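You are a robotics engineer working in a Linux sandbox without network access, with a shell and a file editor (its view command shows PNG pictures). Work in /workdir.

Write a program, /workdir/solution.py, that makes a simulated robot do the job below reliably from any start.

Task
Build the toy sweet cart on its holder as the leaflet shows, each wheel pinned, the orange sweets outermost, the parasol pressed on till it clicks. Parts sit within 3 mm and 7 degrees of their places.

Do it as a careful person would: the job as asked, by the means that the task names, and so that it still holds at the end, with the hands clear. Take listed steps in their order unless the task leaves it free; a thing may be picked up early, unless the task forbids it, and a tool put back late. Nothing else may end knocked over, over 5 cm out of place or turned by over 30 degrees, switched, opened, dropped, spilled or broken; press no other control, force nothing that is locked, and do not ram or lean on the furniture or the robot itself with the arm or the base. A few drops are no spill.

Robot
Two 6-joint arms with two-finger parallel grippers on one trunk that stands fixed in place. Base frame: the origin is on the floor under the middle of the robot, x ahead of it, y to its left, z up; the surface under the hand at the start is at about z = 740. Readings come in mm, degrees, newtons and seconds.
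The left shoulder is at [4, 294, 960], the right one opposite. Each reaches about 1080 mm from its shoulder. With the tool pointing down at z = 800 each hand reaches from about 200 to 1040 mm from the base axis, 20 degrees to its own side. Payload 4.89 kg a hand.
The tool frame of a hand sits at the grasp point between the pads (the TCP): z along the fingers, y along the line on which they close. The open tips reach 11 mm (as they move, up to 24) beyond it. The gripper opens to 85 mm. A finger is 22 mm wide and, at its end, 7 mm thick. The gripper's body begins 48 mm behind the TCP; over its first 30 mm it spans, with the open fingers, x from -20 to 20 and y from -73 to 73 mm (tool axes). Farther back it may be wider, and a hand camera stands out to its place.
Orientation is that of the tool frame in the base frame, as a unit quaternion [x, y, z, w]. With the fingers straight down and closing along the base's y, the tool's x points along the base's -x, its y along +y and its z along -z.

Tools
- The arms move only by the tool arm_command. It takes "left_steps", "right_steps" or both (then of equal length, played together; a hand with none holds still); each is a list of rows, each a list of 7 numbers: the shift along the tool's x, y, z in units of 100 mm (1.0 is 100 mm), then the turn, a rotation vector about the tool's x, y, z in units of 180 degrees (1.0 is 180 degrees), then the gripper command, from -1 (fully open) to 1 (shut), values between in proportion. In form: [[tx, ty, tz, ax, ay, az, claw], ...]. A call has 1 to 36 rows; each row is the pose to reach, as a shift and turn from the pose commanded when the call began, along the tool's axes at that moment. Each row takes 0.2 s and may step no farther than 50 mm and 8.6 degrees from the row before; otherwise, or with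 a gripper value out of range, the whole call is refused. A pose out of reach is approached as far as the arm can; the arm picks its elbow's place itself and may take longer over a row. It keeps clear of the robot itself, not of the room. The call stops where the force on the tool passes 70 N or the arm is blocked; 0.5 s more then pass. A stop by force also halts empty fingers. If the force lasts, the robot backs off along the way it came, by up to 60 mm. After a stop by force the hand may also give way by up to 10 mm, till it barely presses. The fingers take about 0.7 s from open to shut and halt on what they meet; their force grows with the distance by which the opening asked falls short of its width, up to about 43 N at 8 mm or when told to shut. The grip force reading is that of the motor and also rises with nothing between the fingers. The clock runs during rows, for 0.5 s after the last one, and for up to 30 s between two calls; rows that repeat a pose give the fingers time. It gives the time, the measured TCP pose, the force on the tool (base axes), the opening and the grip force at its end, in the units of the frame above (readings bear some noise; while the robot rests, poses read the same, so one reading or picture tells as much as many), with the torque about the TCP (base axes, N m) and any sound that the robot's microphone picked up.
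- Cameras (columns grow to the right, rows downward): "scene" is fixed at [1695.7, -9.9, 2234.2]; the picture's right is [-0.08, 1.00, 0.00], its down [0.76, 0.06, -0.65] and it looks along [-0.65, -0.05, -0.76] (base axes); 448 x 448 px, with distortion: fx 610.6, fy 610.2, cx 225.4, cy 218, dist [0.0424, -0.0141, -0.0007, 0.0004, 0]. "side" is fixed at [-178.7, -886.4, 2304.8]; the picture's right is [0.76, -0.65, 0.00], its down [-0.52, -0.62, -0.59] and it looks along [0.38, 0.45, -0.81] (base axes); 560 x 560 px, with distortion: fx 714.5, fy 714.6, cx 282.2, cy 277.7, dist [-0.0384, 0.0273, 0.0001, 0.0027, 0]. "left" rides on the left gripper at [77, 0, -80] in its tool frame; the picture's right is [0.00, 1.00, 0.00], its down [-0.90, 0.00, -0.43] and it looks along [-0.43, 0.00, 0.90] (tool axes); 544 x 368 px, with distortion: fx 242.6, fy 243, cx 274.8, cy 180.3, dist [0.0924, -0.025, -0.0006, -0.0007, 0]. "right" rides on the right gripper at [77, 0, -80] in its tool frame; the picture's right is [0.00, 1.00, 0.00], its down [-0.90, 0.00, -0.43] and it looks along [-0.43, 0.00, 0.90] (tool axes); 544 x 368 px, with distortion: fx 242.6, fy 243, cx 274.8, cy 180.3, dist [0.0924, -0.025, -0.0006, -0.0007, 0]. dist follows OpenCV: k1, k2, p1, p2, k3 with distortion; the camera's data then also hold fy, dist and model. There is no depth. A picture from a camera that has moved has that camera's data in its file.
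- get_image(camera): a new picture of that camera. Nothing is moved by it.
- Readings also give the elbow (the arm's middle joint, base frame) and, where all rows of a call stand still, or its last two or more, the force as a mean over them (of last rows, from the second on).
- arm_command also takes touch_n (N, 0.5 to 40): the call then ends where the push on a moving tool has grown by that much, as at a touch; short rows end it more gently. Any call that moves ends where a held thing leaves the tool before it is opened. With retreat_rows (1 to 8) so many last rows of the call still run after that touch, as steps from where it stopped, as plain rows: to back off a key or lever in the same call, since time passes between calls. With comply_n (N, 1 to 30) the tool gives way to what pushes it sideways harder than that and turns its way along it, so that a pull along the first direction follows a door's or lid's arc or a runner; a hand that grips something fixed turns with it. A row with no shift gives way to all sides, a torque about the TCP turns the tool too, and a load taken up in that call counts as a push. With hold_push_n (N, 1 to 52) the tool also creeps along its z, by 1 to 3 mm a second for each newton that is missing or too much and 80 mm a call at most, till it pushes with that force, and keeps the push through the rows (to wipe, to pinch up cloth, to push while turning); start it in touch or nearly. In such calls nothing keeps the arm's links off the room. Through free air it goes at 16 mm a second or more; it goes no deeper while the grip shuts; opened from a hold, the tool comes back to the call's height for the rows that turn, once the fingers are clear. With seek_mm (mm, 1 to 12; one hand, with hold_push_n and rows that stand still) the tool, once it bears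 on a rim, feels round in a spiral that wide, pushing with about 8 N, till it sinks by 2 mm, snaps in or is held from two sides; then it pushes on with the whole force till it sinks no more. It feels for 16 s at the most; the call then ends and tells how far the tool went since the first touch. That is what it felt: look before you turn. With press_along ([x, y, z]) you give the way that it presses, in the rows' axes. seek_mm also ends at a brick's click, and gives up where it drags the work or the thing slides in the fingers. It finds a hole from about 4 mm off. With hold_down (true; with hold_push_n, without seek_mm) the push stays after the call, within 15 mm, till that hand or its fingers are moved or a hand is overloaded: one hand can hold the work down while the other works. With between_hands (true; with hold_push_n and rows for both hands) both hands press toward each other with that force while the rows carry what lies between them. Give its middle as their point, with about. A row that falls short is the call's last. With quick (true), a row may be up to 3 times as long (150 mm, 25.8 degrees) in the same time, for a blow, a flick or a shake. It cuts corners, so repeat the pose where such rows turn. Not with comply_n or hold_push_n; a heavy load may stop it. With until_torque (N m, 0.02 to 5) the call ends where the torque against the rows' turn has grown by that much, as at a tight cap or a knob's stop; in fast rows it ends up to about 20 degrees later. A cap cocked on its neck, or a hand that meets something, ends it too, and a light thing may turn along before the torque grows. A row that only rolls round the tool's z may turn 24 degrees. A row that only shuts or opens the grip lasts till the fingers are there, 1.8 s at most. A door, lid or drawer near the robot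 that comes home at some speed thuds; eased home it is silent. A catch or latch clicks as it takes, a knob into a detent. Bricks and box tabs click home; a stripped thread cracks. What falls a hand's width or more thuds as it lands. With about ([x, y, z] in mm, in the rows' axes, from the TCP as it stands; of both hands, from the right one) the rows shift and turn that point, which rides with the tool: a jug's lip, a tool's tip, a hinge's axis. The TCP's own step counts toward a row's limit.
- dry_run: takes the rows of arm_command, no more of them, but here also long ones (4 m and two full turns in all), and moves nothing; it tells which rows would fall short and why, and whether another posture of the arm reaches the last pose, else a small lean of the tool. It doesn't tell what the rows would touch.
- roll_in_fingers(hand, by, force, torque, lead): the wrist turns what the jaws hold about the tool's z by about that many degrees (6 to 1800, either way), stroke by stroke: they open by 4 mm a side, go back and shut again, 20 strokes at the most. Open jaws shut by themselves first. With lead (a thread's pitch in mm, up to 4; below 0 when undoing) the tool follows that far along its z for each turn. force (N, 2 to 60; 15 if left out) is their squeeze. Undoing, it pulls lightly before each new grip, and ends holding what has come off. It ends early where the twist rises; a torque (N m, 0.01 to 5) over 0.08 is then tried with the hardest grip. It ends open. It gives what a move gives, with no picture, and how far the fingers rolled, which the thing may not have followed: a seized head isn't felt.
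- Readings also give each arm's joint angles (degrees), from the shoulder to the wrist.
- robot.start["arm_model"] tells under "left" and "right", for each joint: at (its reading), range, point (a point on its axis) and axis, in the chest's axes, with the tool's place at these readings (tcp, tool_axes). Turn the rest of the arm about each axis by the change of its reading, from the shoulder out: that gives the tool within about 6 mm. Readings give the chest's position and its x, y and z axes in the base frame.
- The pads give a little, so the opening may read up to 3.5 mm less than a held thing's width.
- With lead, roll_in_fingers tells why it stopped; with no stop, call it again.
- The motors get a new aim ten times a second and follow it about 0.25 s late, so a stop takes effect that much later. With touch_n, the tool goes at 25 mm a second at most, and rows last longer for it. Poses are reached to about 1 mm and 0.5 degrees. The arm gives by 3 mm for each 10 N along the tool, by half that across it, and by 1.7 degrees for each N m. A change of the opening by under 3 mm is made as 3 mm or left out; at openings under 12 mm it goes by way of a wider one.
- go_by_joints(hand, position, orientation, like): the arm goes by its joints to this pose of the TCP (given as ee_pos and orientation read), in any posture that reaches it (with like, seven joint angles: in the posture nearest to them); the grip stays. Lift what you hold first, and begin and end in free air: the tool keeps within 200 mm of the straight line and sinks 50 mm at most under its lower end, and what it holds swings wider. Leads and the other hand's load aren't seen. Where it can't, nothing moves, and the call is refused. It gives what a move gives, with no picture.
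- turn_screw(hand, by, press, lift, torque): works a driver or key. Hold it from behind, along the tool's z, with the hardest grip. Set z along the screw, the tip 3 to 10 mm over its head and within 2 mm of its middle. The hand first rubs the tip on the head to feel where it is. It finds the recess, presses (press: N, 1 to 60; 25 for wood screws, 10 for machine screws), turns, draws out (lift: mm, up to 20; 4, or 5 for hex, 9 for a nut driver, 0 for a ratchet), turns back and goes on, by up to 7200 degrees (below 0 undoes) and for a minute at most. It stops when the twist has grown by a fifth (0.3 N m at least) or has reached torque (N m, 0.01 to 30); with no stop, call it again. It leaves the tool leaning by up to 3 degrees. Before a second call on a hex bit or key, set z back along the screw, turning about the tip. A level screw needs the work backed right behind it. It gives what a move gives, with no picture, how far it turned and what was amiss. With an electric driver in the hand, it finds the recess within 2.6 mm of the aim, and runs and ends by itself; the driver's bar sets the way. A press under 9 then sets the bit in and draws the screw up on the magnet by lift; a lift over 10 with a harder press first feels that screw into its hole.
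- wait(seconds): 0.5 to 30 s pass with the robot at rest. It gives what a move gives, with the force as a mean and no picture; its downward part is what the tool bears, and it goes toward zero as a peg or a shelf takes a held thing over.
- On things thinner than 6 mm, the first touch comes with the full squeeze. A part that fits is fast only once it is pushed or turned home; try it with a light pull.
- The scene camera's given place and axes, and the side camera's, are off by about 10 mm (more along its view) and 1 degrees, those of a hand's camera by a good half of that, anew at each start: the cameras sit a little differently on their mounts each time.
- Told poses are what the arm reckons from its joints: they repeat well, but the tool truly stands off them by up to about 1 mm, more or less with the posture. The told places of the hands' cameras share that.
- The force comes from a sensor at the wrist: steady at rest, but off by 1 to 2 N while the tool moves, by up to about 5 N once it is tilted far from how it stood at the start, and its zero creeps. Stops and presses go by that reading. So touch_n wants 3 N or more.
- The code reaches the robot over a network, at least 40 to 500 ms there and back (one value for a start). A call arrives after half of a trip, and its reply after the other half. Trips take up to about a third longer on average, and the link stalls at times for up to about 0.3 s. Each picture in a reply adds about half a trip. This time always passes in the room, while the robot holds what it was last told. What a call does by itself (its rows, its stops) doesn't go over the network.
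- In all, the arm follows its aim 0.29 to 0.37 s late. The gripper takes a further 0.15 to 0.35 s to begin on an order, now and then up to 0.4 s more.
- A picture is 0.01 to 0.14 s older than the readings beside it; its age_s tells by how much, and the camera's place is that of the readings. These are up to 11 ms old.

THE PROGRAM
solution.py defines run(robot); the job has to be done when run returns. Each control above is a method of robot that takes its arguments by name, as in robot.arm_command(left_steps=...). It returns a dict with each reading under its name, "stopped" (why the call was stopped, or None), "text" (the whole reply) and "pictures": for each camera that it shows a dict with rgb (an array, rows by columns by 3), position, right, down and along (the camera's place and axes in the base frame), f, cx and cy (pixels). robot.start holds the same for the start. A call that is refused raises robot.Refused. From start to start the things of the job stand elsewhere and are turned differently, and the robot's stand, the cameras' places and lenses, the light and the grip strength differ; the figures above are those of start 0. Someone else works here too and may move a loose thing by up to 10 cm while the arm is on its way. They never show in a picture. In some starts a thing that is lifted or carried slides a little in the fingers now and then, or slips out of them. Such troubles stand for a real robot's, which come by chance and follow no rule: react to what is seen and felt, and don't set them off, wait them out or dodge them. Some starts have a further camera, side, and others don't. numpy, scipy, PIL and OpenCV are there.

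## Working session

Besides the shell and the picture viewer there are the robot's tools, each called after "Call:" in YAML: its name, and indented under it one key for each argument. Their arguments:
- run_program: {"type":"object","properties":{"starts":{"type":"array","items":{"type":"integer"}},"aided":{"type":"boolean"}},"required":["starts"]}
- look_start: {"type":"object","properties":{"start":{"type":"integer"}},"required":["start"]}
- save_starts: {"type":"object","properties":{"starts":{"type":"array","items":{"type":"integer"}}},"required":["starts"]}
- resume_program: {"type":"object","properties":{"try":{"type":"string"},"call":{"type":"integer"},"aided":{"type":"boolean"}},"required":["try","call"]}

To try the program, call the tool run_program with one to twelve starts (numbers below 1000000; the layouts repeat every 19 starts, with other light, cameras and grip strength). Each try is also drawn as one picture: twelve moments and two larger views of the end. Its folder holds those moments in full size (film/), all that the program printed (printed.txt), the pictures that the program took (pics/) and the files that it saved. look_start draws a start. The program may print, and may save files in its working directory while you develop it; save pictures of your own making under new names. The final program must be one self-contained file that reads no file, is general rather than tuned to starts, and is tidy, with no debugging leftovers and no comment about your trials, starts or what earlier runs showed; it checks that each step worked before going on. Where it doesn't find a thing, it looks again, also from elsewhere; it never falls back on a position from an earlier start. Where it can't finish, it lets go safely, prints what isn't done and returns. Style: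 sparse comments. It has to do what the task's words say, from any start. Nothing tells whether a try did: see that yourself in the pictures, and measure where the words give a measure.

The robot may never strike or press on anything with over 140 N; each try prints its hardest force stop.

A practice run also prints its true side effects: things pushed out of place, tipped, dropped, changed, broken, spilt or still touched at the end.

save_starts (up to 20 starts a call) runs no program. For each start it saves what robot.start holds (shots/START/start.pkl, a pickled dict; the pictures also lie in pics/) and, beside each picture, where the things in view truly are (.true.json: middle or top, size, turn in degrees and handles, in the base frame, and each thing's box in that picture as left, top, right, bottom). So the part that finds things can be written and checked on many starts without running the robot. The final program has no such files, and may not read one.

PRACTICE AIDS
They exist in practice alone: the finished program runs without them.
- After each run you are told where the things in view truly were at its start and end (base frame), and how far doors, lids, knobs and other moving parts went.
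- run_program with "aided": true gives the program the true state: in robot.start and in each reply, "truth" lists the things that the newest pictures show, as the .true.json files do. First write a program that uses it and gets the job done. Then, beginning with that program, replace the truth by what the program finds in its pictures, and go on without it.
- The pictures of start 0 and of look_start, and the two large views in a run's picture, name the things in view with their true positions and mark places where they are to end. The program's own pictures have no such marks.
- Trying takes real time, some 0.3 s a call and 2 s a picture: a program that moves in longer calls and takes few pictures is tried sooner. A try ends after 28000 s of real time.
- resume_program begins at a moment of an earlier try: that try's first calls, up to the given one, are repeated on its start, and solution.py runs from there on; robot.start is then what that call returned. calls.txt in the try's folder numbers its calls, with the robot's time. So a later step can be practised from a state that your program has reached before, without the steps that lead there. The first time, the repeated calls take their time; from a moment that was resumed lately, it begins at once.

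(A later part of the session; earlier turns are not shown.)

View /workdir/v/a.png

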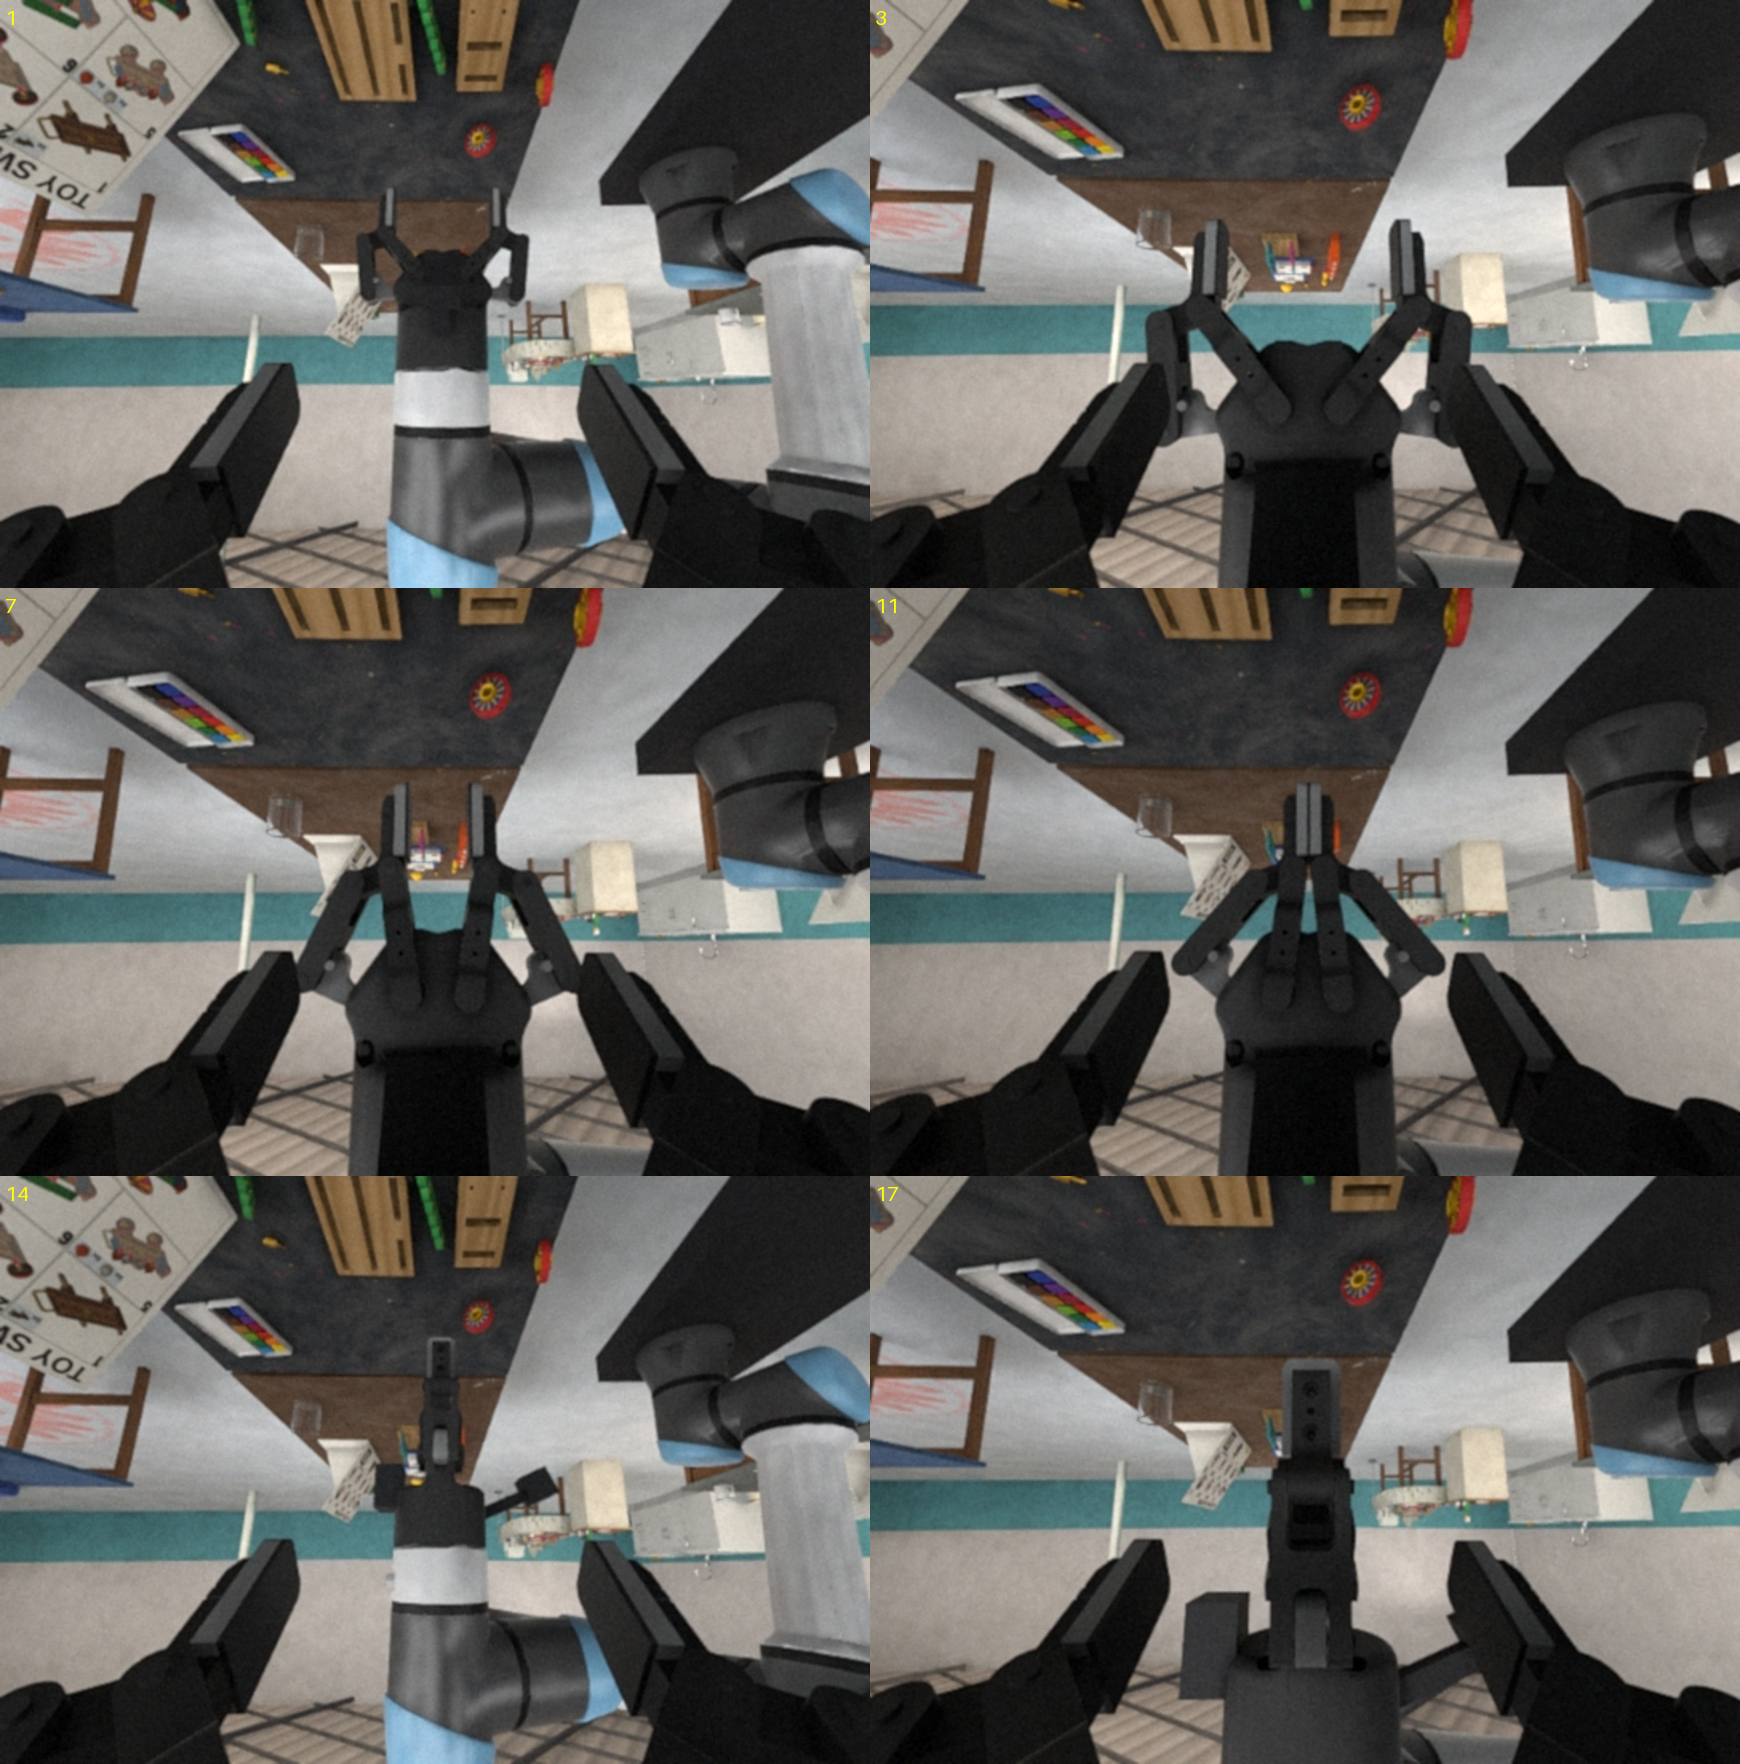

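View /workdir/v/b.png

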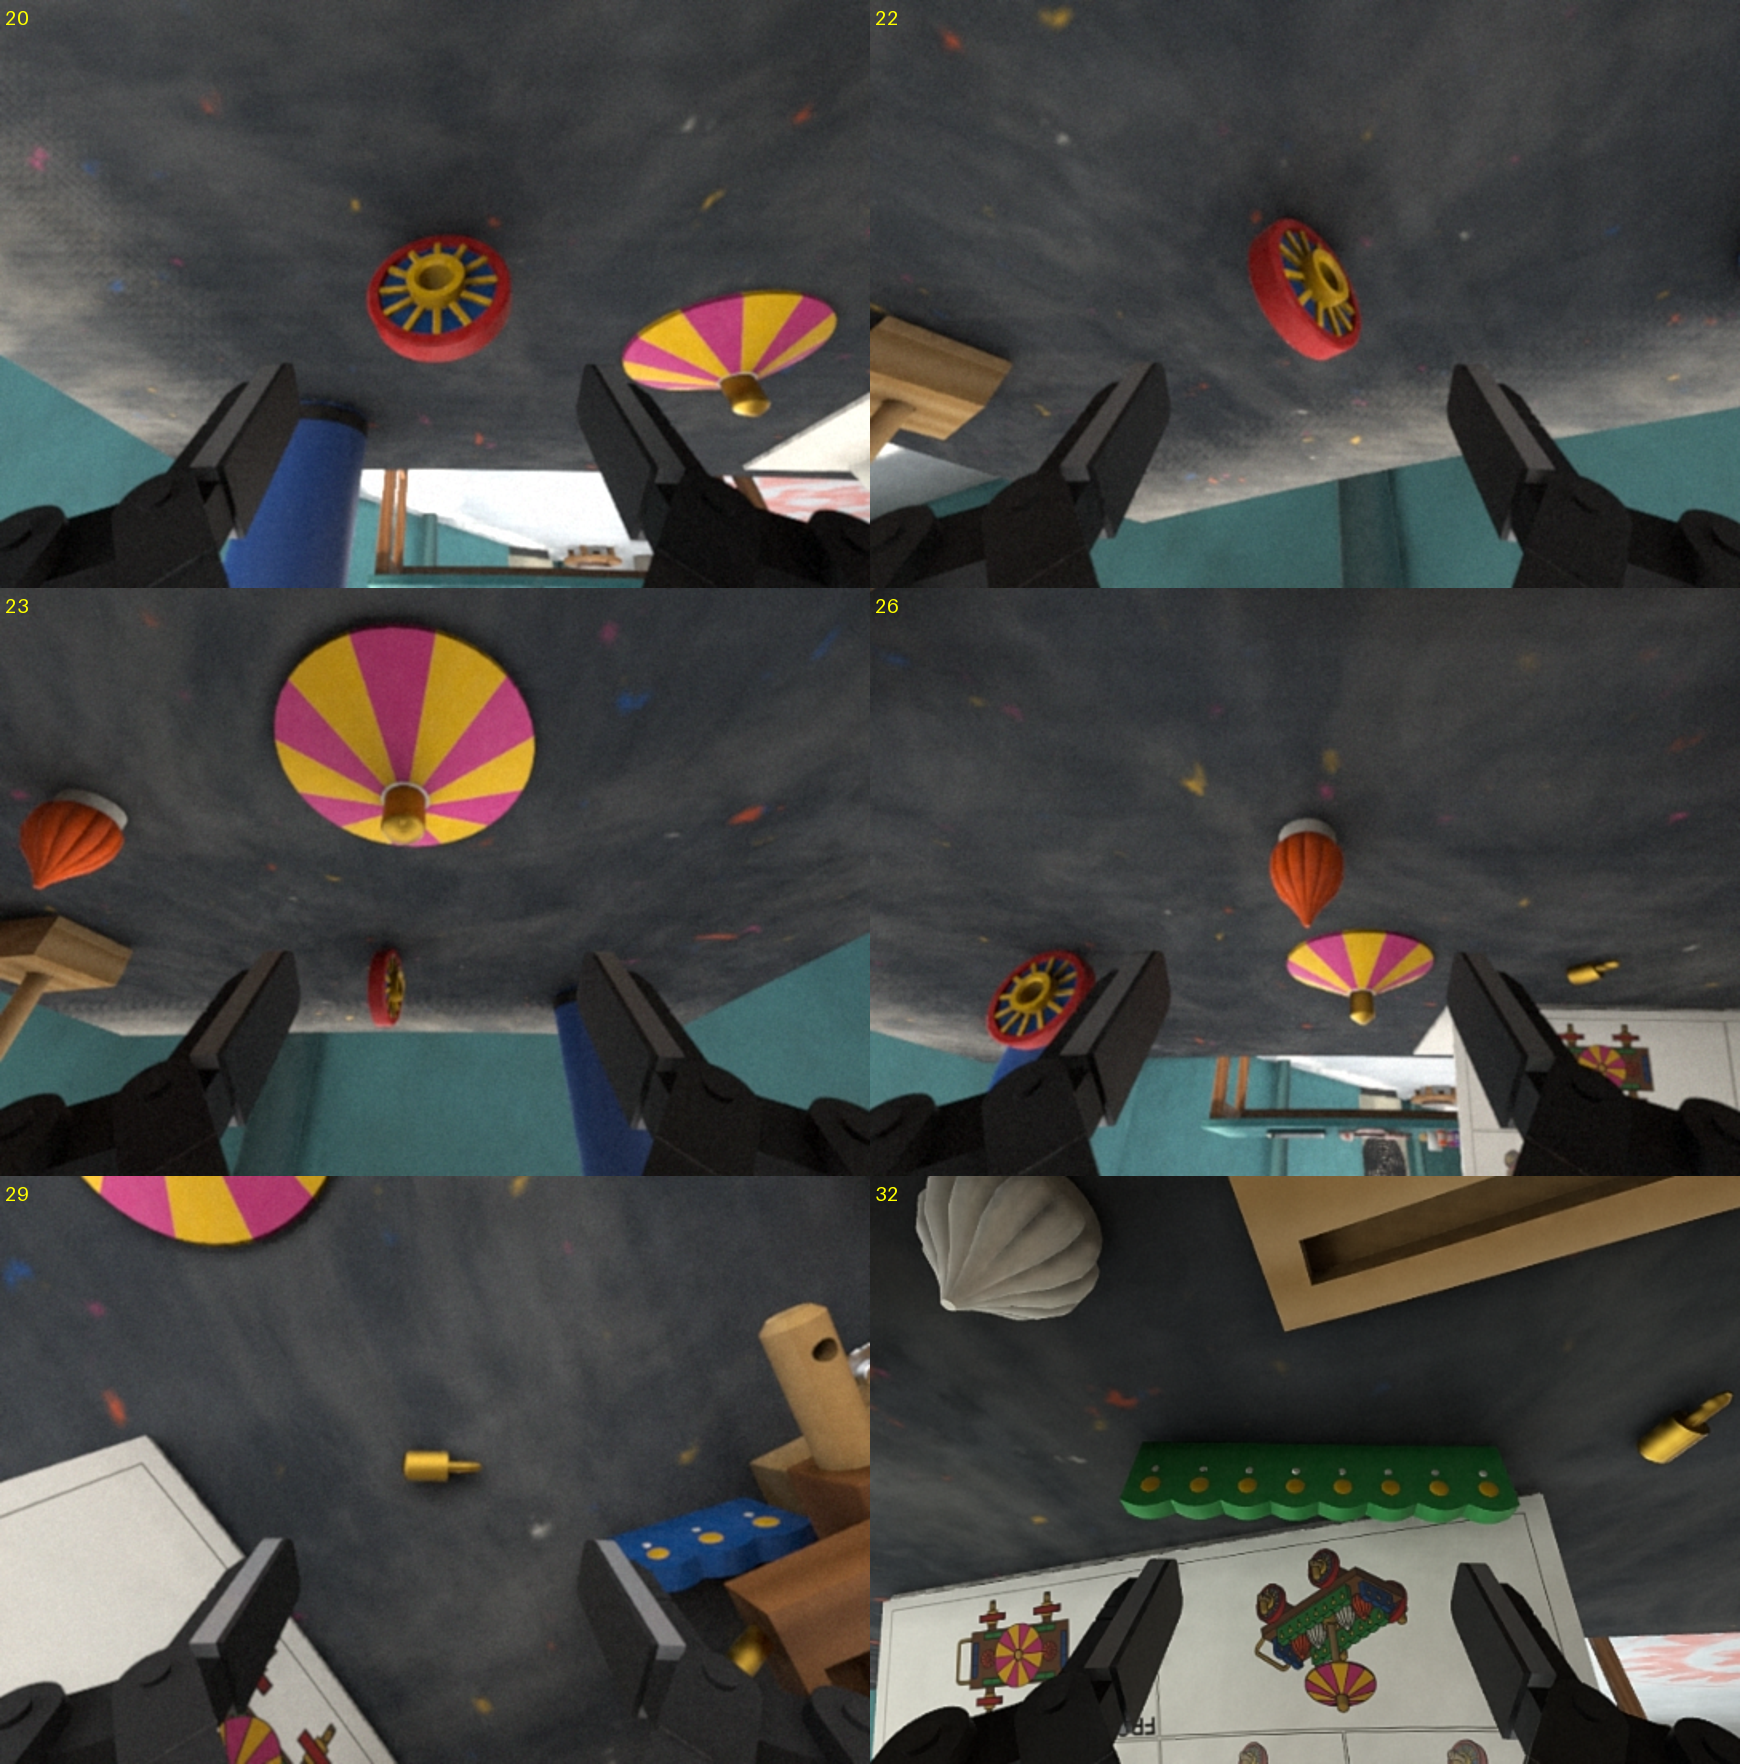

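```bash
cd /workdir; cat > ex/ba.py <<'E'
import pickle,numpy as np,cv2,sys
from scipy.spatial.transform import Rotation as Rot
from scipy.optimize import least_squares
np.set_printoptions(suppress=True,precision=3,linewidth=200)
S=pickle.load(open('runs/003_start0/shots.pkl','rb'))
S2=pickle.load(open('runs/004_start0/shots.pkl','rb'))
S=S+S2
def K(s): return np.array([[s['f'],0,s['cx']],[0,s['fy'],s['cy']],[0,0,1]])
def T(s):
    M=np.eye(4); R=np.c_[s['right'],s['down'],s['along']]; u,_,v=np.linalg.svd(R); M[:3,:3]=u@v; M[:3,3]=s['position']; return M
def E(d):
    M=np.eye(4); M[:3,:3]=Rot.from_rotvec(np.array(d[3:])/100).as_matrix(); M[:3,3]=d[:3]; return M
if __name__=='__main__':
  sift=cv2.SIFT_create(contrastThreshold=0.015)
  F=[]
  for s in S:
    g=cv2.cvtColor(cv2.resize(s['rgb'],None,fx=2,fy=2,interpolation=cv2.INTER_CUBIC),cv2.COLOR_RGB2GRAY)
    m=np.full(g.shape,255,np.uint8); m[450:,:400]=0; m[450:,710:]=0
    k,d=sift.detectAndCompute(g,m)
    p=(np.array([x.pt for x in k])-0.25+0.5)/2-0.5
    n=cv2.undistortPoints(p[:,None],K(s),s['dist'])[:,0]
    F.append((n,d))
  out={}
  for cam in('left','right'):
    idx=[i for i,s in enumerate(S) if s['cam']==cam and 'other' not in s and 'opening' not in s and s['tag']!='grip']
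    M=[]
    bf=cv2.BFMatcher()
    def epi(Ti,Tj,a,b):
        ra=np.c_[a,np.ones(len(a))]@Ti[:3,:3].T; rb=np.c_[b,np.ones(len(b))]@Tj[:3,:3].T
        ra/=np.linalg.norm(ra,axis=1)[:,None]; rb/=np.linalg.norm(rb,axis=1)[:,None]
        t=Tj[:3,3]-Ti[:3,3]; t=t/np.linalg.norm(t)
        na=np.cross(t,ra); nb=np.cross(t,rb)
        return 243*(na*rb).sum(1)/np.sqrt((na**2).sum(1)+(nb**2).sum(1))
    for i in idx:
      for j in idx:
        if j<=i: continue
        b=np.linalg.norm(S[i]['position']-S[j]['position'])
        if b<20 or b>350: continue
        mm=[a for a,b in bf.knnMatch(F[i][1],F[j][1],k=2) if a.distance<0.7*b.distance]
        if len(mm)<15: continue
        a=F[i][0][[m.queryIdx for m in mm]]; b=F[j][0][[m.trainIdx for m in mm]]
        e=epi(T(S[i]),T(S[j]),a,b); ok=abs(e)<10
        if ok.sum()>12: M.append((i,j,a[ok],b[ok]))
    print(cam,len(M),sum(len(m[2]) for m in M))
    def res(x,free=False):
        X=E(x[:6]); Ts={i:T(S[i])@X@(E(x[6+6*k:12+6*k]) if free else np.eye(4)) for k,i in enumerate(idx)}
        r=[epi(Ts[i],Ts[j],a,b) for i,j,a,b in M]
        if free: r.append(x[6:]*np.tile([1,1,1,3,3,3],len(idx))*1.0)
        return np.concatenate(r)
    r=least_squares(res,np.zeros(6),loss='cauchy',f_scale=1.0)
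    r=least_squares(res,r.x,loss='cauchy',f_scale=0.4)
    print(r.x,'med',np.median(abs(r.fun)), 'before',np.median(abs(res(np.zeros(6)))))
    r2=least_squares(res,np.r_[r.x,np.zeros(6*len(idx))],loss='cauchy',f_scale=0.4,args=(True,),max_nfev=15)
    print(r2.x[:6],'med',np.median(abs(r2.fun[:-6*len(idx)])),'view sd',r2.x[6:].reshape(-1,6).std(0))
    out[cam]=r.x
  pickle.dump(out,open('ex/he0.pkl','wb'))
E
time python3 ex/ba.py
```

```text
left 138 11024
[-2.505 -7.148 -7.408 -0.725 -0.079 -1.346] med 0.19209211020186234 before 1.4713344831658652
[-1.826 -6.23  -6.898 -0.486 -0.214 -1.41 ] med 0.14373328458844262 view sd [0.349 0.465 0.308 0.195 0.188 0.066]
right 18 484
[ 0.721  1.433 -4.434  0.302 -0.522 -0.194] med 0.33055506077881136 before 0.604889690183735
[ 0.133  1.876 -4.439  0.298 -0.316 -0.326] med 0.2722215032751343 view sd [0.085 0.034 0.091 0.049 0.022 0.016]
real	0m37.084s
user	0m48.173s
sys	0m1.416s
```

```bash
cd /workdir; cat > ex/ortho.py <<'E'
import sys; sys.path.insert(0,'ex')
from ba import *
he=pickle.load(open('ex/he0.pkl','rb'))
def proj(s,P,X=None):
    M=T(s)@E(he[s['cam']]) ; q=(P.reshape(-1,3)-M[:3,3])@M[:3,:3]
    x=q[:,:2]/q[:,2:]; r2=(x**2).sum(1); k1,k2,p1,p2,_=s['dist']; f=1+k1*r2+k2*r2*r2
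    u=x[:,0]*f+2*p1*x[:,0]*x[:,1]+p2*(r2+2*x[:,0]**2); v=x[:,1]*f+p1*(r2+2*x[:,1]**2)+2*p2*x[:,0]*x[:,1]
    return np.stack([u*s['f']+s['cx'],v*s['fy']+s['cy']],-1).reshape(P.shape[:-1]+(2,)).astype(np.float32)
def warp(s,o,a,b,na,nb,res):
    A,B=np.meshgrid(np.arange(*na,res),np.arange(*nb,res))
    P=np.array(o)+A[...,None]*np.array(a)+B[...,None]*np.array(b)
    m=proj(s,P); return cv2.remap(s['rgb'],m[...,0],m[...,1],cv2.INTER_CUBIC)
if __name__=='__main__':
    for z in np.arange(800,830,2):
        W=[warp(S[i],[590,-60,z],[1,0,0],[0,1,0],(-90,90),(-35,35),1).astype(float).mean(2) for i in (7,8,9,10,11,12,13,15,16)]
        W=[(w-w.mean())/w.std() for w in W]; print(z,np.var(W,0).mean().round(3),end=' | ')
    print()
    for z in np.arange(786,812,2):
        W=[warp(S[i],[590,-60,z],[1,0,0],[0,1,0],(50,65),(75,90),.5).astype(float).mean(2) for i in (7,8,9,10,11,13,14,15)]
        W=[(w-w.mean())/w.std() for w in W]; print(z,np.var(W,0).mean().round(3),end=' | ')
E
python3 ex/ortho.py
```

```text
800 0.546 | 802 0.551 | 804 0.551 | 806 0.532 | 808 0.488 | 810 0.435 | 812 0.372 | 814 0.299 | 816 0.214 | 818 0.139 | 820 0.168 | 822 0.269 | 824 0.355 | 826 0.42 | 828 0.472 | 
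786 0.579 | 788 0.603 | 790 0.631 | 792 0.673 | 794 0.722 | 796 0.71 | 798 0.696 | 800 0.728 | 802 0.686 | 804 0.67 | 806 0.673 | 808 0.707 | 810 0.751 | 
```

```bash
cd /workdir; cat > ex/o2.py <<'E'
import sys; sys.path.insert(0,'ex')
from ortho import *
def grid(im,na,nb,res,step=10):
    im=np.ascontiguousarray(im)
    for a in range(int(np.ceil(na[0]/step))*step,int(na[1]),step):
        x=int((a-na[0])/res); cv2.line(im,(x,0),(x,8),(0,255,255),1); cv2.putText(im,str(a),(x-10,22),0,.35,(0,255,255))
        for b in range(int(np.ceil(nb[0]/step))*step,int(nb[1]),step):
            y=int((b-nb[0])/res); im[y,x-1:x+2]=(0,255,255); im[max(0,y-1):y+2,x]=(0,255,255)
    for b in range(int(np.ceil(nb[0]/step))*step,int(nb[1]),step):
        y=int((b-nb[0])/res); cv2.putText(im,str(b),(2,y+4),0,.35,(0,255,255))
    return im
if __name__=='__main__':
    na,nb=(-120,150),(-60,60)
    W=np.mean([warp(S[i],[590,-60,818.5],[1,0,0],[0,1,0],na,nb,.2) for i in (7,8,9,10,11,12)],0).astype(np.uint8)
    a=grid(W,na,nb,.2)
    nb=(40,110)
    b=[grid(warp(S[i],[590,-60,800],[1,0,0],[0,1,0],na,nb,.2),na,nb,.2) for i in (7,14)]
    cv2.imwrite('v/a.png',np.vstack([a]+b)[...,::-1])
E
python3 ex/o2.py
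```

```text
(no output)
```

View /workdir/v/a.png

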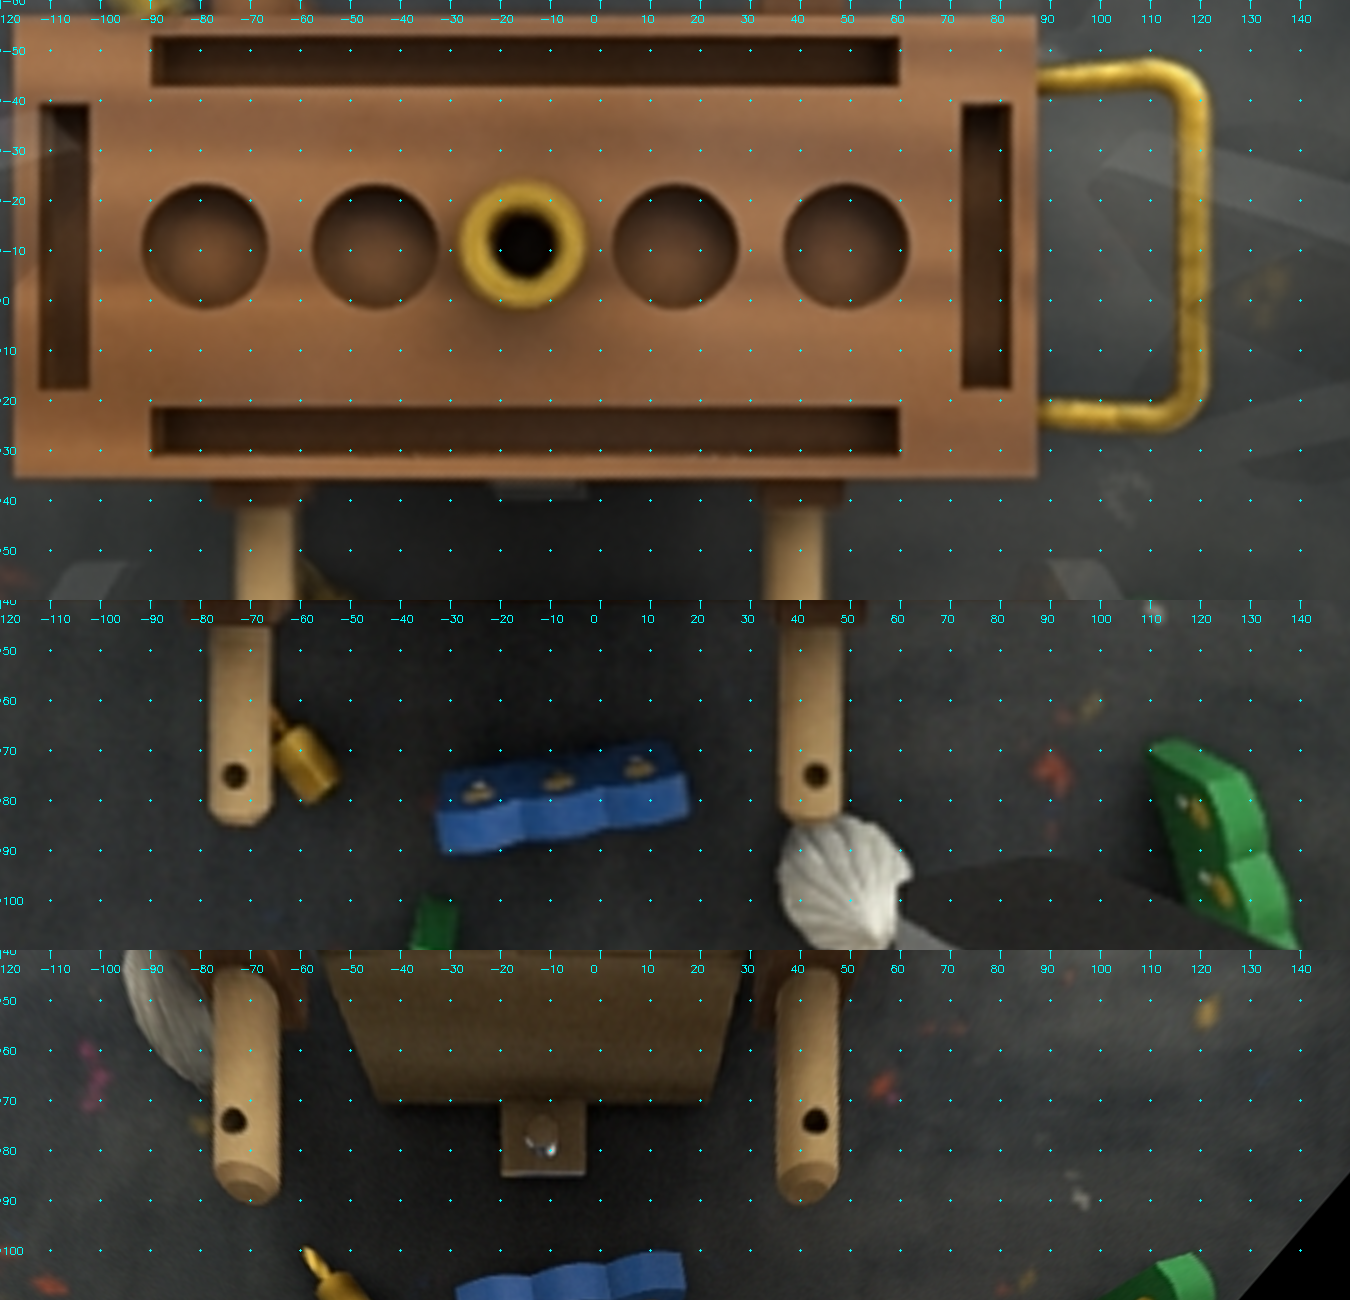

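```bash
cd /workdir; mkdir -p src; cat > src/a_geometry.py <<'E'
"""Builds the toy sweet cart: wheels, pins, short boards, sweets, long boards, pole, parasol.

Lengths are in mm. Poses are 4x4 matrices in the base frame unless a name says otherwise.
"""
import itertools

import cv2
import numpy as np
from scipy.optimize import least_squares
from scipy.spatial import ConvexHull, cKDTree
from scipy.spatial.transform import Rotation

X, Y, Z = np.eye(3)
inv = np.linalg.inv
norm = np.linalg.norm


# ---------------------------------------------------------------- geometry

def unit(v):
    v = np.asarray(v, float)
    return v / np.maximum(norm(v, axis=-1, keepdims=True), 1e-12)


def pose(position=(0, 0, 0), rotation=None):
    m = np.eye(4)
    m[:3, 3] = position
    if rotation is not None:
        m[:3, :3] = rotation
    return m


def shift(x=0.0, y=0.0, z=0.0):
    return pose((x, y, z))


def twist(d):
    """Pose from a shift (mm) and a rotation vector (degrees)."""
    return pose(d[:3], cv2.Rodrigues(np.radians(np.asarray(d[3:6], float)))[0])


def untwist(m):
    return np.r_[m[:3, 3], Rotation.from_matrix(m[:3, :3]).as_rotvec(degrees=True)]


def turn(axis, degrees):
    return twist(np.r_[0, 0, 0, np.asarray(axis) * degrees])


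def apply(m, points):
    return np.asarray(points, float) @ m[:3, :3].T + m[:3, 3]


def moved(m, offset):
    return pose(m[:3, 3] + offset, m[:3, :3])


def angle_between(a, b):
    return np.degrees(np.arccos(np.clip(unit(a) @ unit(b), -1, 1)))


def heading(v):
    return np.degrees(np.arctan2(v[1], v[0]))


def swing(a, b):
    """The least rotation that takes direction a to b."""
    axis = np.cross(a, b)
    if norm(axis) < 1e-9:
        axis = np.cross(a, X if abs(unit(a)[0]) < 0.9 else Y)
    return turn(unit(axis), angle_between(a, b))


def box(x0, x1, y0, y1, z0, z1):
    return np.array(list(itertools.product((x0, x1), (y0, y1), (z0, z1))), float)


def ring(radius, z=0.0, n=32):
    a = np.arange(n) * 2 * np.pi / n
    radius = radius * (1 + (np.pi / n) ** 2 / 3)
    return np.c_[radius * np.cos(a), radius * np.sin(a), np.full(n, float(z))]


def lathe(*profile, n=24):
    return np.vstack([ring(r, z, n) for r, z in profile])


def rod(a, b, radius, n=10):
    a, b = np.asarray(a, float), np.asarray(b, float)
    return apply(moved(swing(Z, b - a), a), lathe((radius, 0), (radius, norm(b - a)), n=n))


def rectangle(x0, x1, y0, y1, z):
    return np.array([(x0, y0, z), (x1, y0, z), (x1, y1, z), (x0, y1, z)], float)


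class Shape:
    """Convex painted solids, plus marks: closed outlines on them with a paint on their left."""

    def __init__(self, solids, marks=()):
        groups = [points for points, _ in list(solids) + list(marks)]
        ends = np.cumsum([len(g) for g in groups])
        spans = [np.arange(e - len(g), e) for g, e in zip(groups, ends)]
        self.points = np.vstack(groups)
        self.solids = spans[:len(solids)]
        self.paints = np.array([paint for _, paint in solids])
        self.marks = [(span, paint) for span, (_, paint) in zip(spans[len(solids):], marks)]
        self.hulls = [ConvexHull(points) for points, _ in solids]
        planes = [np.unique(h.equations.round(5), axis=0) for h in self.hulls]
        self.planes = np.vstack(planes)
        self.first_plane = np.cumsum([0] + [len(p) for p in planes[:-1]])
        self.middle = (self.points.min(0) + self.points.max(0)) / 2
        self.radius = norm(self.points - self.middle, axis=1).max()
        self._skins = {}

    def entry(self, eye, targets):
        """For each ray and solid: where the ray enters (1 at its target), or inf."""
        slope = (targets - eye).astype(np.float32) @ self.planes[:, :3].T.astype(np.float32)
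        height = (self.planes[:, :3] @ eye + self.planes[:, 3]).astype(np.float32)
        slope[np.abs(slope) < 1e-7] = 1e-7
        t = -height / slope
        enter = np.maximum.reduceat(np.where(slope < 0, t, 0), self.first_plane, axis=1)
        leave = np.minimum.reduceat(np.where(slope > 0, t, np.inf), self.first_plane, axis=1)
        return np.where(enter < leave, enter, np.inf)

    def distance(self, points):
        heights = points @ self.planes[:, :3].T + self.planes[:, 3]
        return np.maximum.reduceat(heights, self.first_plane, axis=1).min(1)

    def skin(self, spacing):
        """Points that cover the surface."""
        if spacing not in self._skins:
            found = []
            for hull in self.hulls:
                for a, b, c in hull.points[hull.simplices]:
                    n = int(max(norm(b - a), norm(c - a), norm(c - b)) / spacing * 1.3) + 1
                    i, j = np.triu_indices(n + 1)
                    found.append(a + np.outer(i / n, b - a) + np.outer((n - j) / n, c - a))
            found = np.vstack(found)
            found = found[np.argsort(-norm(found - self.middle, axis=1))]
            self._skins[spacing] = found[np.unique(np.floor(found / spacing), axis=0, return_index=True)[1]]
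        return self._skins[spacing]

    def outline(self, to_camera, view, spacing):
        """Samples along silhouettes and marks: end points, fractions, picture normals, paints."""
        q = apply(to_camera, self.points)
        uv = view.pixels(q)
        loops = [(span[cv2.convexHull(uv[span].astype(np.float32), returnPoints=False)[:, 0]], paint, k)
                 for k, (span, paint) in enumerate(zip(self.solids, self.paints)) if q[span, 2].min() > 15]
        loops += [(span[::-1], paint, -1) for span, paint in self.marks if q[span, 2].min() > 15]
        if not loops:
            return None
        i = np.concatenate([loop for loop, _, _ in loops])
        j = np.concatenate([np.roll(loop, -1) for loop, _, _ in loops])
        paint, solid = (np.concatenate([np.full(len(loop[0]), loop[k]) for loop in loops]) for k in (1, 2))
        step = uv[j] - uv[i]
        length = np.minimum(norm(step, axis=1), 1500) + 1e-9
        total = np.cumsum(length)
        at = np.arange(spacing / 2, total[-1], spacing)
        k = np.searchsorted(total, at)
        t = 1 - (total[k] - at) / length[k]
        return i[k], j[k], t, unit(step[k] @ np.array([[0, -1], [1, 0]])), paint[k], solid[k]
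E
cat > ex/fitgeo.py <<'E'
import sys; sys.path.insert(0,'src')
from a_geometry import *
import pickle
np.set_printoptions(suppress=True,precision=2,linewidth=200)
class V:
    def __init__(s,pic):
        K=np.array([[pic['f'],0,pic['cx']],[0,pic['fy'],pic['cy']],[0,0,1]])
        s.f=pic['f']; s.c=np.array([pic['cx'],pic['cy']]); K2=K.copy(); K2[1,1]=s.f
        h,w=pic['rgb'].shape[:2]; s.size=(w,h)
        m=cv2.initUndistortRectifyMap(K,np.array(pic['dist']),None,K2,(w,h),cv2.CV_32FC1)
        s.rgb=cv2.remap(pic['rgb'],*m,cv2.INTER_CUBIC); s.img=s.rgb.astype(np.float32)
        u,_,v=np.linalg.svd(np.c_[pic['right'],pic['down'],pic['along']]); s.told=pose(pic['position'],u@v); s.cam=pic['cam']; s.pic=pic
        s.mask=np.ones((h,w),np.uint8)
        cv2.fillPoly(s.mask,[np.array([(175,218),(200,222),(200,265),(165,368),(0,368),(0,305),(95,280)]),np.array([(355,222),(385,222),(450,285),(544,305),(544,368),(385,368),(352,265)])],0)
    def pixels(s,q): return q[:,:2]/np.maximum(q[:,2:],1)*s.f+s.c
def measure(shape,M,v,reach,spacing=2.0,occ=(),thr=8):
    o=shape.outline(M,v,spacing)
    if o is None: return None
    i,j,t,n,paint,solid=o
    P=shape.points[i]*(1-t[:,None])+shape.points[j]*t[:,None]
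    q=apply(M,P); uv=v.pixels(q)
    ok=(uv>4).all(1)&(uv<np.array(v.size)-5).all(1)
    ok[ok]=v.mask[uv[ok,1].astype(int),uv[ok,0].astype(int)]>0
    Mi=inv(M); eye=Mi[:3,3]; dist=norm(q,axis=1)
    q2=q+np.c_[n,np.zeros(len(n))]*q[:,2:]/v.f*np.where(solid<0,0,1.0)[:,None]
    e=shape.entry(eye,apply(Mi,q2))
    own=np.arange(e.shape[1])==solid[:,None]
    hid=(e<1-1.2/dist[:,None])|((e<np.inf)&(shape.paints==paint[:,None])&(solid[:,None]>=0))
    ok&=~(hid&~own).any(1)
    for sh,Mo in occ:
        Mi=inv(Mo); ok&=~(sh.entry(Mi[:3,3],apply(Mi,q2))<1-1.0/dist[:,None]).any(1)
    i,j,t,n,uv,solid=i[ok],j[ok],t[ok],n[ok],uv[ok],solid[ok]
    if len(i)<5: return None
    s=np.arange(-reach-1.5,reach+1.51,.5)
    tg=n@np.array([[0,1],[-1,0]])
    c=0
    for k in(-.7,0,.7):
        m=(uv[:,None]+s[None,:,None]*n[:,None]+k*tg[:,None]).astype(np.float32); c=c+cv2.remap(v.img,m[...,0],m[...,1],cv2.INTER_LINEAR)/3
    g=norm(c[:,4:]-c[:,:-4],axis=2); s=s[2:-2]
    peak=(g[:,1:-1]>=g[:,:-2])&(g[:,1:-1]>g[:,2:])
    sc=peak*g[:,1:-1]*np.exp(-.5*(s[1:-1]/reach*1.2)**2)
    k=sc.argmax(1)+1; r=np.arange(len(k))
    a,b,d=g[r,k-1],g[r,k],g[r,k+1]
    off=s[k]+.5*.5*(a-d)/np.minimum(a-2*b+d,-1e-6)
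    ok=sc.max(1)>thr
    br=np.sign(c[r,k].sum(1)-c[r,k+4].sum(1))
    return dict(i=i[ok],j=j[ok],t=t[ok],n=n[ok],uv=uv[ok],target=(uv+off[:,None]*n)[ok],w=np.minimum(b[ok]/40,1),br=br[ok])
def resid(points,M,v,m):
    P=points[m['i']]*(1-m['t'][:,None])+points[m['j']]*m['t'][:,None]
    return ((v.pixels(apply(M,P))-m['target'])*m['n']).sum(1)
def overlay(v,shape,M,sc=3,im=None,col=(0,255,0)):
    if im is None: im=cv2.resize(v.rgb,None,fx=sc,fy=sc,interpolation=cv2.INTER_CUBIC)
    m=measure(shape,M,v,1,1.5,thr=-1)
    if m is not None:
      for p in (m['uv']+.5)*sc-.5:
        if 0<=p[1]<im.shape[0]-1 and 0<=p[0]<im.shape[1]-1: im[int(round(p[1])),int(round(p[0]))]=col
    return im
S=pickle.load(open('runs/003_start0/shots.pkl','rb')); S2=pickle.load(open('runs/004_start0/shots.pkl','rb'))
CART=dict(L=102.4,W=46.2,zt=78.5,zb=68,ly=37,lw=5,ll=75,sx=92.3,sw=5,sl=28.6,r1=30,r2=64,rr=12.5,so=11.5,si=6.5,sz=94,ax=58,az=55,ar=6,ay=97,ch=2.5,hy=86,hr=2.5,by=55,bx=9,bz=45,hx=41,hw=25)
def cart(p):
    g=type('P',(),p)
    so=[(box(-g.L,g.L,-g.W,g.W,g.zb,g.zt),1),(lathe((g.so,g.zt),(g.so,g.sz)),2),(box(-g.hx,g.hx,-g.hw,g.hw,0,g.zb),3)]
    mk=[(rectangle(-g.L,g.L,-g.W,g.W,g.zt),1),(ring(g.si,g.sz)[::-1],2)]
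    for s in(-1,1):
        so.append((box(s*g.ax-g.bx,s*g.ax+g.bx,-g.by,g.by,g.bz,g.zb),1))
        mk+=[(rectangle(-g.ll,g.ll,s*g.ly-g.lw,s*g.ly+g.lw,g.zt)[::-1],1),(rectangle(s*g.sx-g.sw,s*g.sx+g.sw,-g.sl,g.sl,g.zt)[::-1],1)]
        mk+=[(ring(g.rr,g.zt)[::-1]+[s*r,0,0],1) for r in(g.r1,g.r2)]
        for e in(-1,1):
            so.append((apply(shift(s*g.ax,0,g.az)@turn(X,-90*e),lathe((g.ar,g.by),(g.ar,g.ay-3),(g.ar-g.ch,g.ay))),3))
            h=ring(g.hr,0,16)[::-1]; h[:,2]=np.sqrt(g.ar**2-h[:,0]**2)
            mk.append((h+[s*g.ax,e*g.hy,g.az],3))
    return Shape(so,mk)
if __name__=='__main__':
    he=pickle.load(open('ex/he0.pkl','rb')); he={k:np.r_[v[:3],np.degrees(v[3:]/100)] for k,v in he.items()}
    views=[V(S[i]) for i in (0,7,8,9,10,11,12,13,14,15,16,17,18,19,20)]
    names=list(CART); nv=len(views)
    x=np.r_[list(CART.values()),575,-70.7,0,0,0,0,he['left'],he['right'],np.zeros(3),np.zeros(6*nv)]
    k=len(names); x0=x.copy()
    def Ms(x):
        C=shift(0,0,740)@twist(x[k:k+6])
        return [inv(v.told@twist(x[k+6:k+12] if v.cam=='left' else x[k+12:k+18])@twist(x[k+21+6*a:k+27+6*a]))@C for a,v in enumerate(views)]
    cache={}
    def pts(x):
        key=x[:k].tobytes()
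        if key not in cache: cache[key]=cart(dict(zip(names,x[:k]))).points
        return cache[key]
    for reach in(6,4,2.5,1.5,1.5):
        sh=cart(dict(zip(names,x[:k])))
        ms=[measure(sh,M,v,reach) for M,v in zip(Ms(x),views)]
        def f(x):
            P=pts(x)
            r=[(resid(P,M,v,m)+x[k+18]*m['br']+m['n']@x[k+19:k+21])*m['w'] for M,v,m in zip(Ms(x),views,ms)]
            r=np.concatenate(r); fs=.3 if reach<3 else 1
            r=np.sign(r)*fs*np.sqrt(np.log1p((r/fs)**2))
            return np.r_[r,x[k+21:]*np.tile([1,1,1,5,5,5],nv)*2,(x[:k]-x0[:k])*.05,x[k+2]*30,x[k+3:k+5]*3]
        r=least_squares(f,x,max_nfev=6); x=r.x
        print(reach,len(r.fun),np.median(abs(r.fun)))
    print({n:round(float(a),2) for n,a in zip(names,x)}); print('cart',x[k:k+6],'L',x[k+6:k+12],'R',x[k+12:k+18],'bias,c',x[k+18:k+21]); print(x[k+21:].reshape(-1,6))
    pickle.dump(dict(left=x[k+6:k+12],right=x[k+12:k+18],cart=x[k:k+6],p=dict(zip(names,x[:k]))),open('ex/cal0.pkl','wb'))
    sh=cart(dict(zip(names,x[:k]))); M=Ms(x)
    cv2.imwrite('v/a.png',np.vstack([overlay(views[a],sh,M[a])[:700,200:1500] for a in(8,14)])[...,::-1])
E
time python3 ex/fitgeo.py
```

```text
6 22095 0.2696138589326257
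4 22583 0.26268858007363216
2.5 20107 0.16818101316987183
1.5 16199 0.14746648530847312
1.5 15682 0.16345393908136274
{'L': 99.94, 'W': 44.05, 'zt': 79.9, 'zb': 62.68, 'ly': 36.96, 'lw': 7.09, 'll': 76.45, 'sx': 91.98, 'sw': 7.09, 'sl': 30.56, 'r1': 29.88, 'r2': 63.83, 'rr': 14.36, 'so': 9.2, 'si': 8.62, 'sz': 92.73, 'ax': 57.89, 'az': 56.47, 'ar': 4.11, 'ay': 94.83, 'ch': 1.86, 'hy': 85.67, 'hr': 4.06, 'by': 57.42, 'bx': 7.74, 'bz': 49.9, 'hx': 40.43, 'hw': 26.66}
cart [574.86 -70.62  -0.01  -0.     0.11   0.1 ] L [-5.19 -4.58 -7.86 -0.46 -0.09 -0.84] R [-2.31  3.38 -4.69  0.02 -0.2  -0.22] bias,c [ 1.62 -2.56  2.23]
[[-0.06  0.14 -0.01 -0.05  0.01 -0.02]
 [-0.03 -0.19 -0.    0.02  0.    0.01]
 [-0.05 -0.03 -0.28  0.02 -0.01 -0.02]
 [-0.16  0.11 -0.37 -0.   -0.01  0.02]
 [-0.1   0.13 -0.08 -0.02 -0.01  0.  ]
 [ 0.01 -0.16  0.21  0.05 -0.04 -0.  ]
 [-0.01  0.    0.18  0.   -0.02 -0.04]
 [ 0.08  0.07 -0.06 -0.01 -0.01 -0.03]
 [ 0.07 -0.11 -0.24  0.04  0.03 -0.06]
 [ 0.18 -0.06  0.23 -0.02  0.03  0.09]
 [ 0.06  0.11  0.41 -0.04 -0.    0.05]
 [-0.31  0.09  0.32 -0.02 -0.03 -0.04]
 [-0.24 -0.32 -0.63 -0.07 -0.02  0.02]
 [ 0.04  0.24  0.12  0.03 -0.01  0.01]
 [ 0.5   0.01  0.19  0.05  0.04  0.01]]/workdir/ex/fitgeo.py:70: RuntimeWarning: invalid value encountered in sqrt
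  h=ring(g.hr,0,16)[::-1]; h[:,2]=np.sqrt(g.ar**2-h[:,0]**2)

real	0m12.038s
user	0m17.386s
sys	0m0.547s
```

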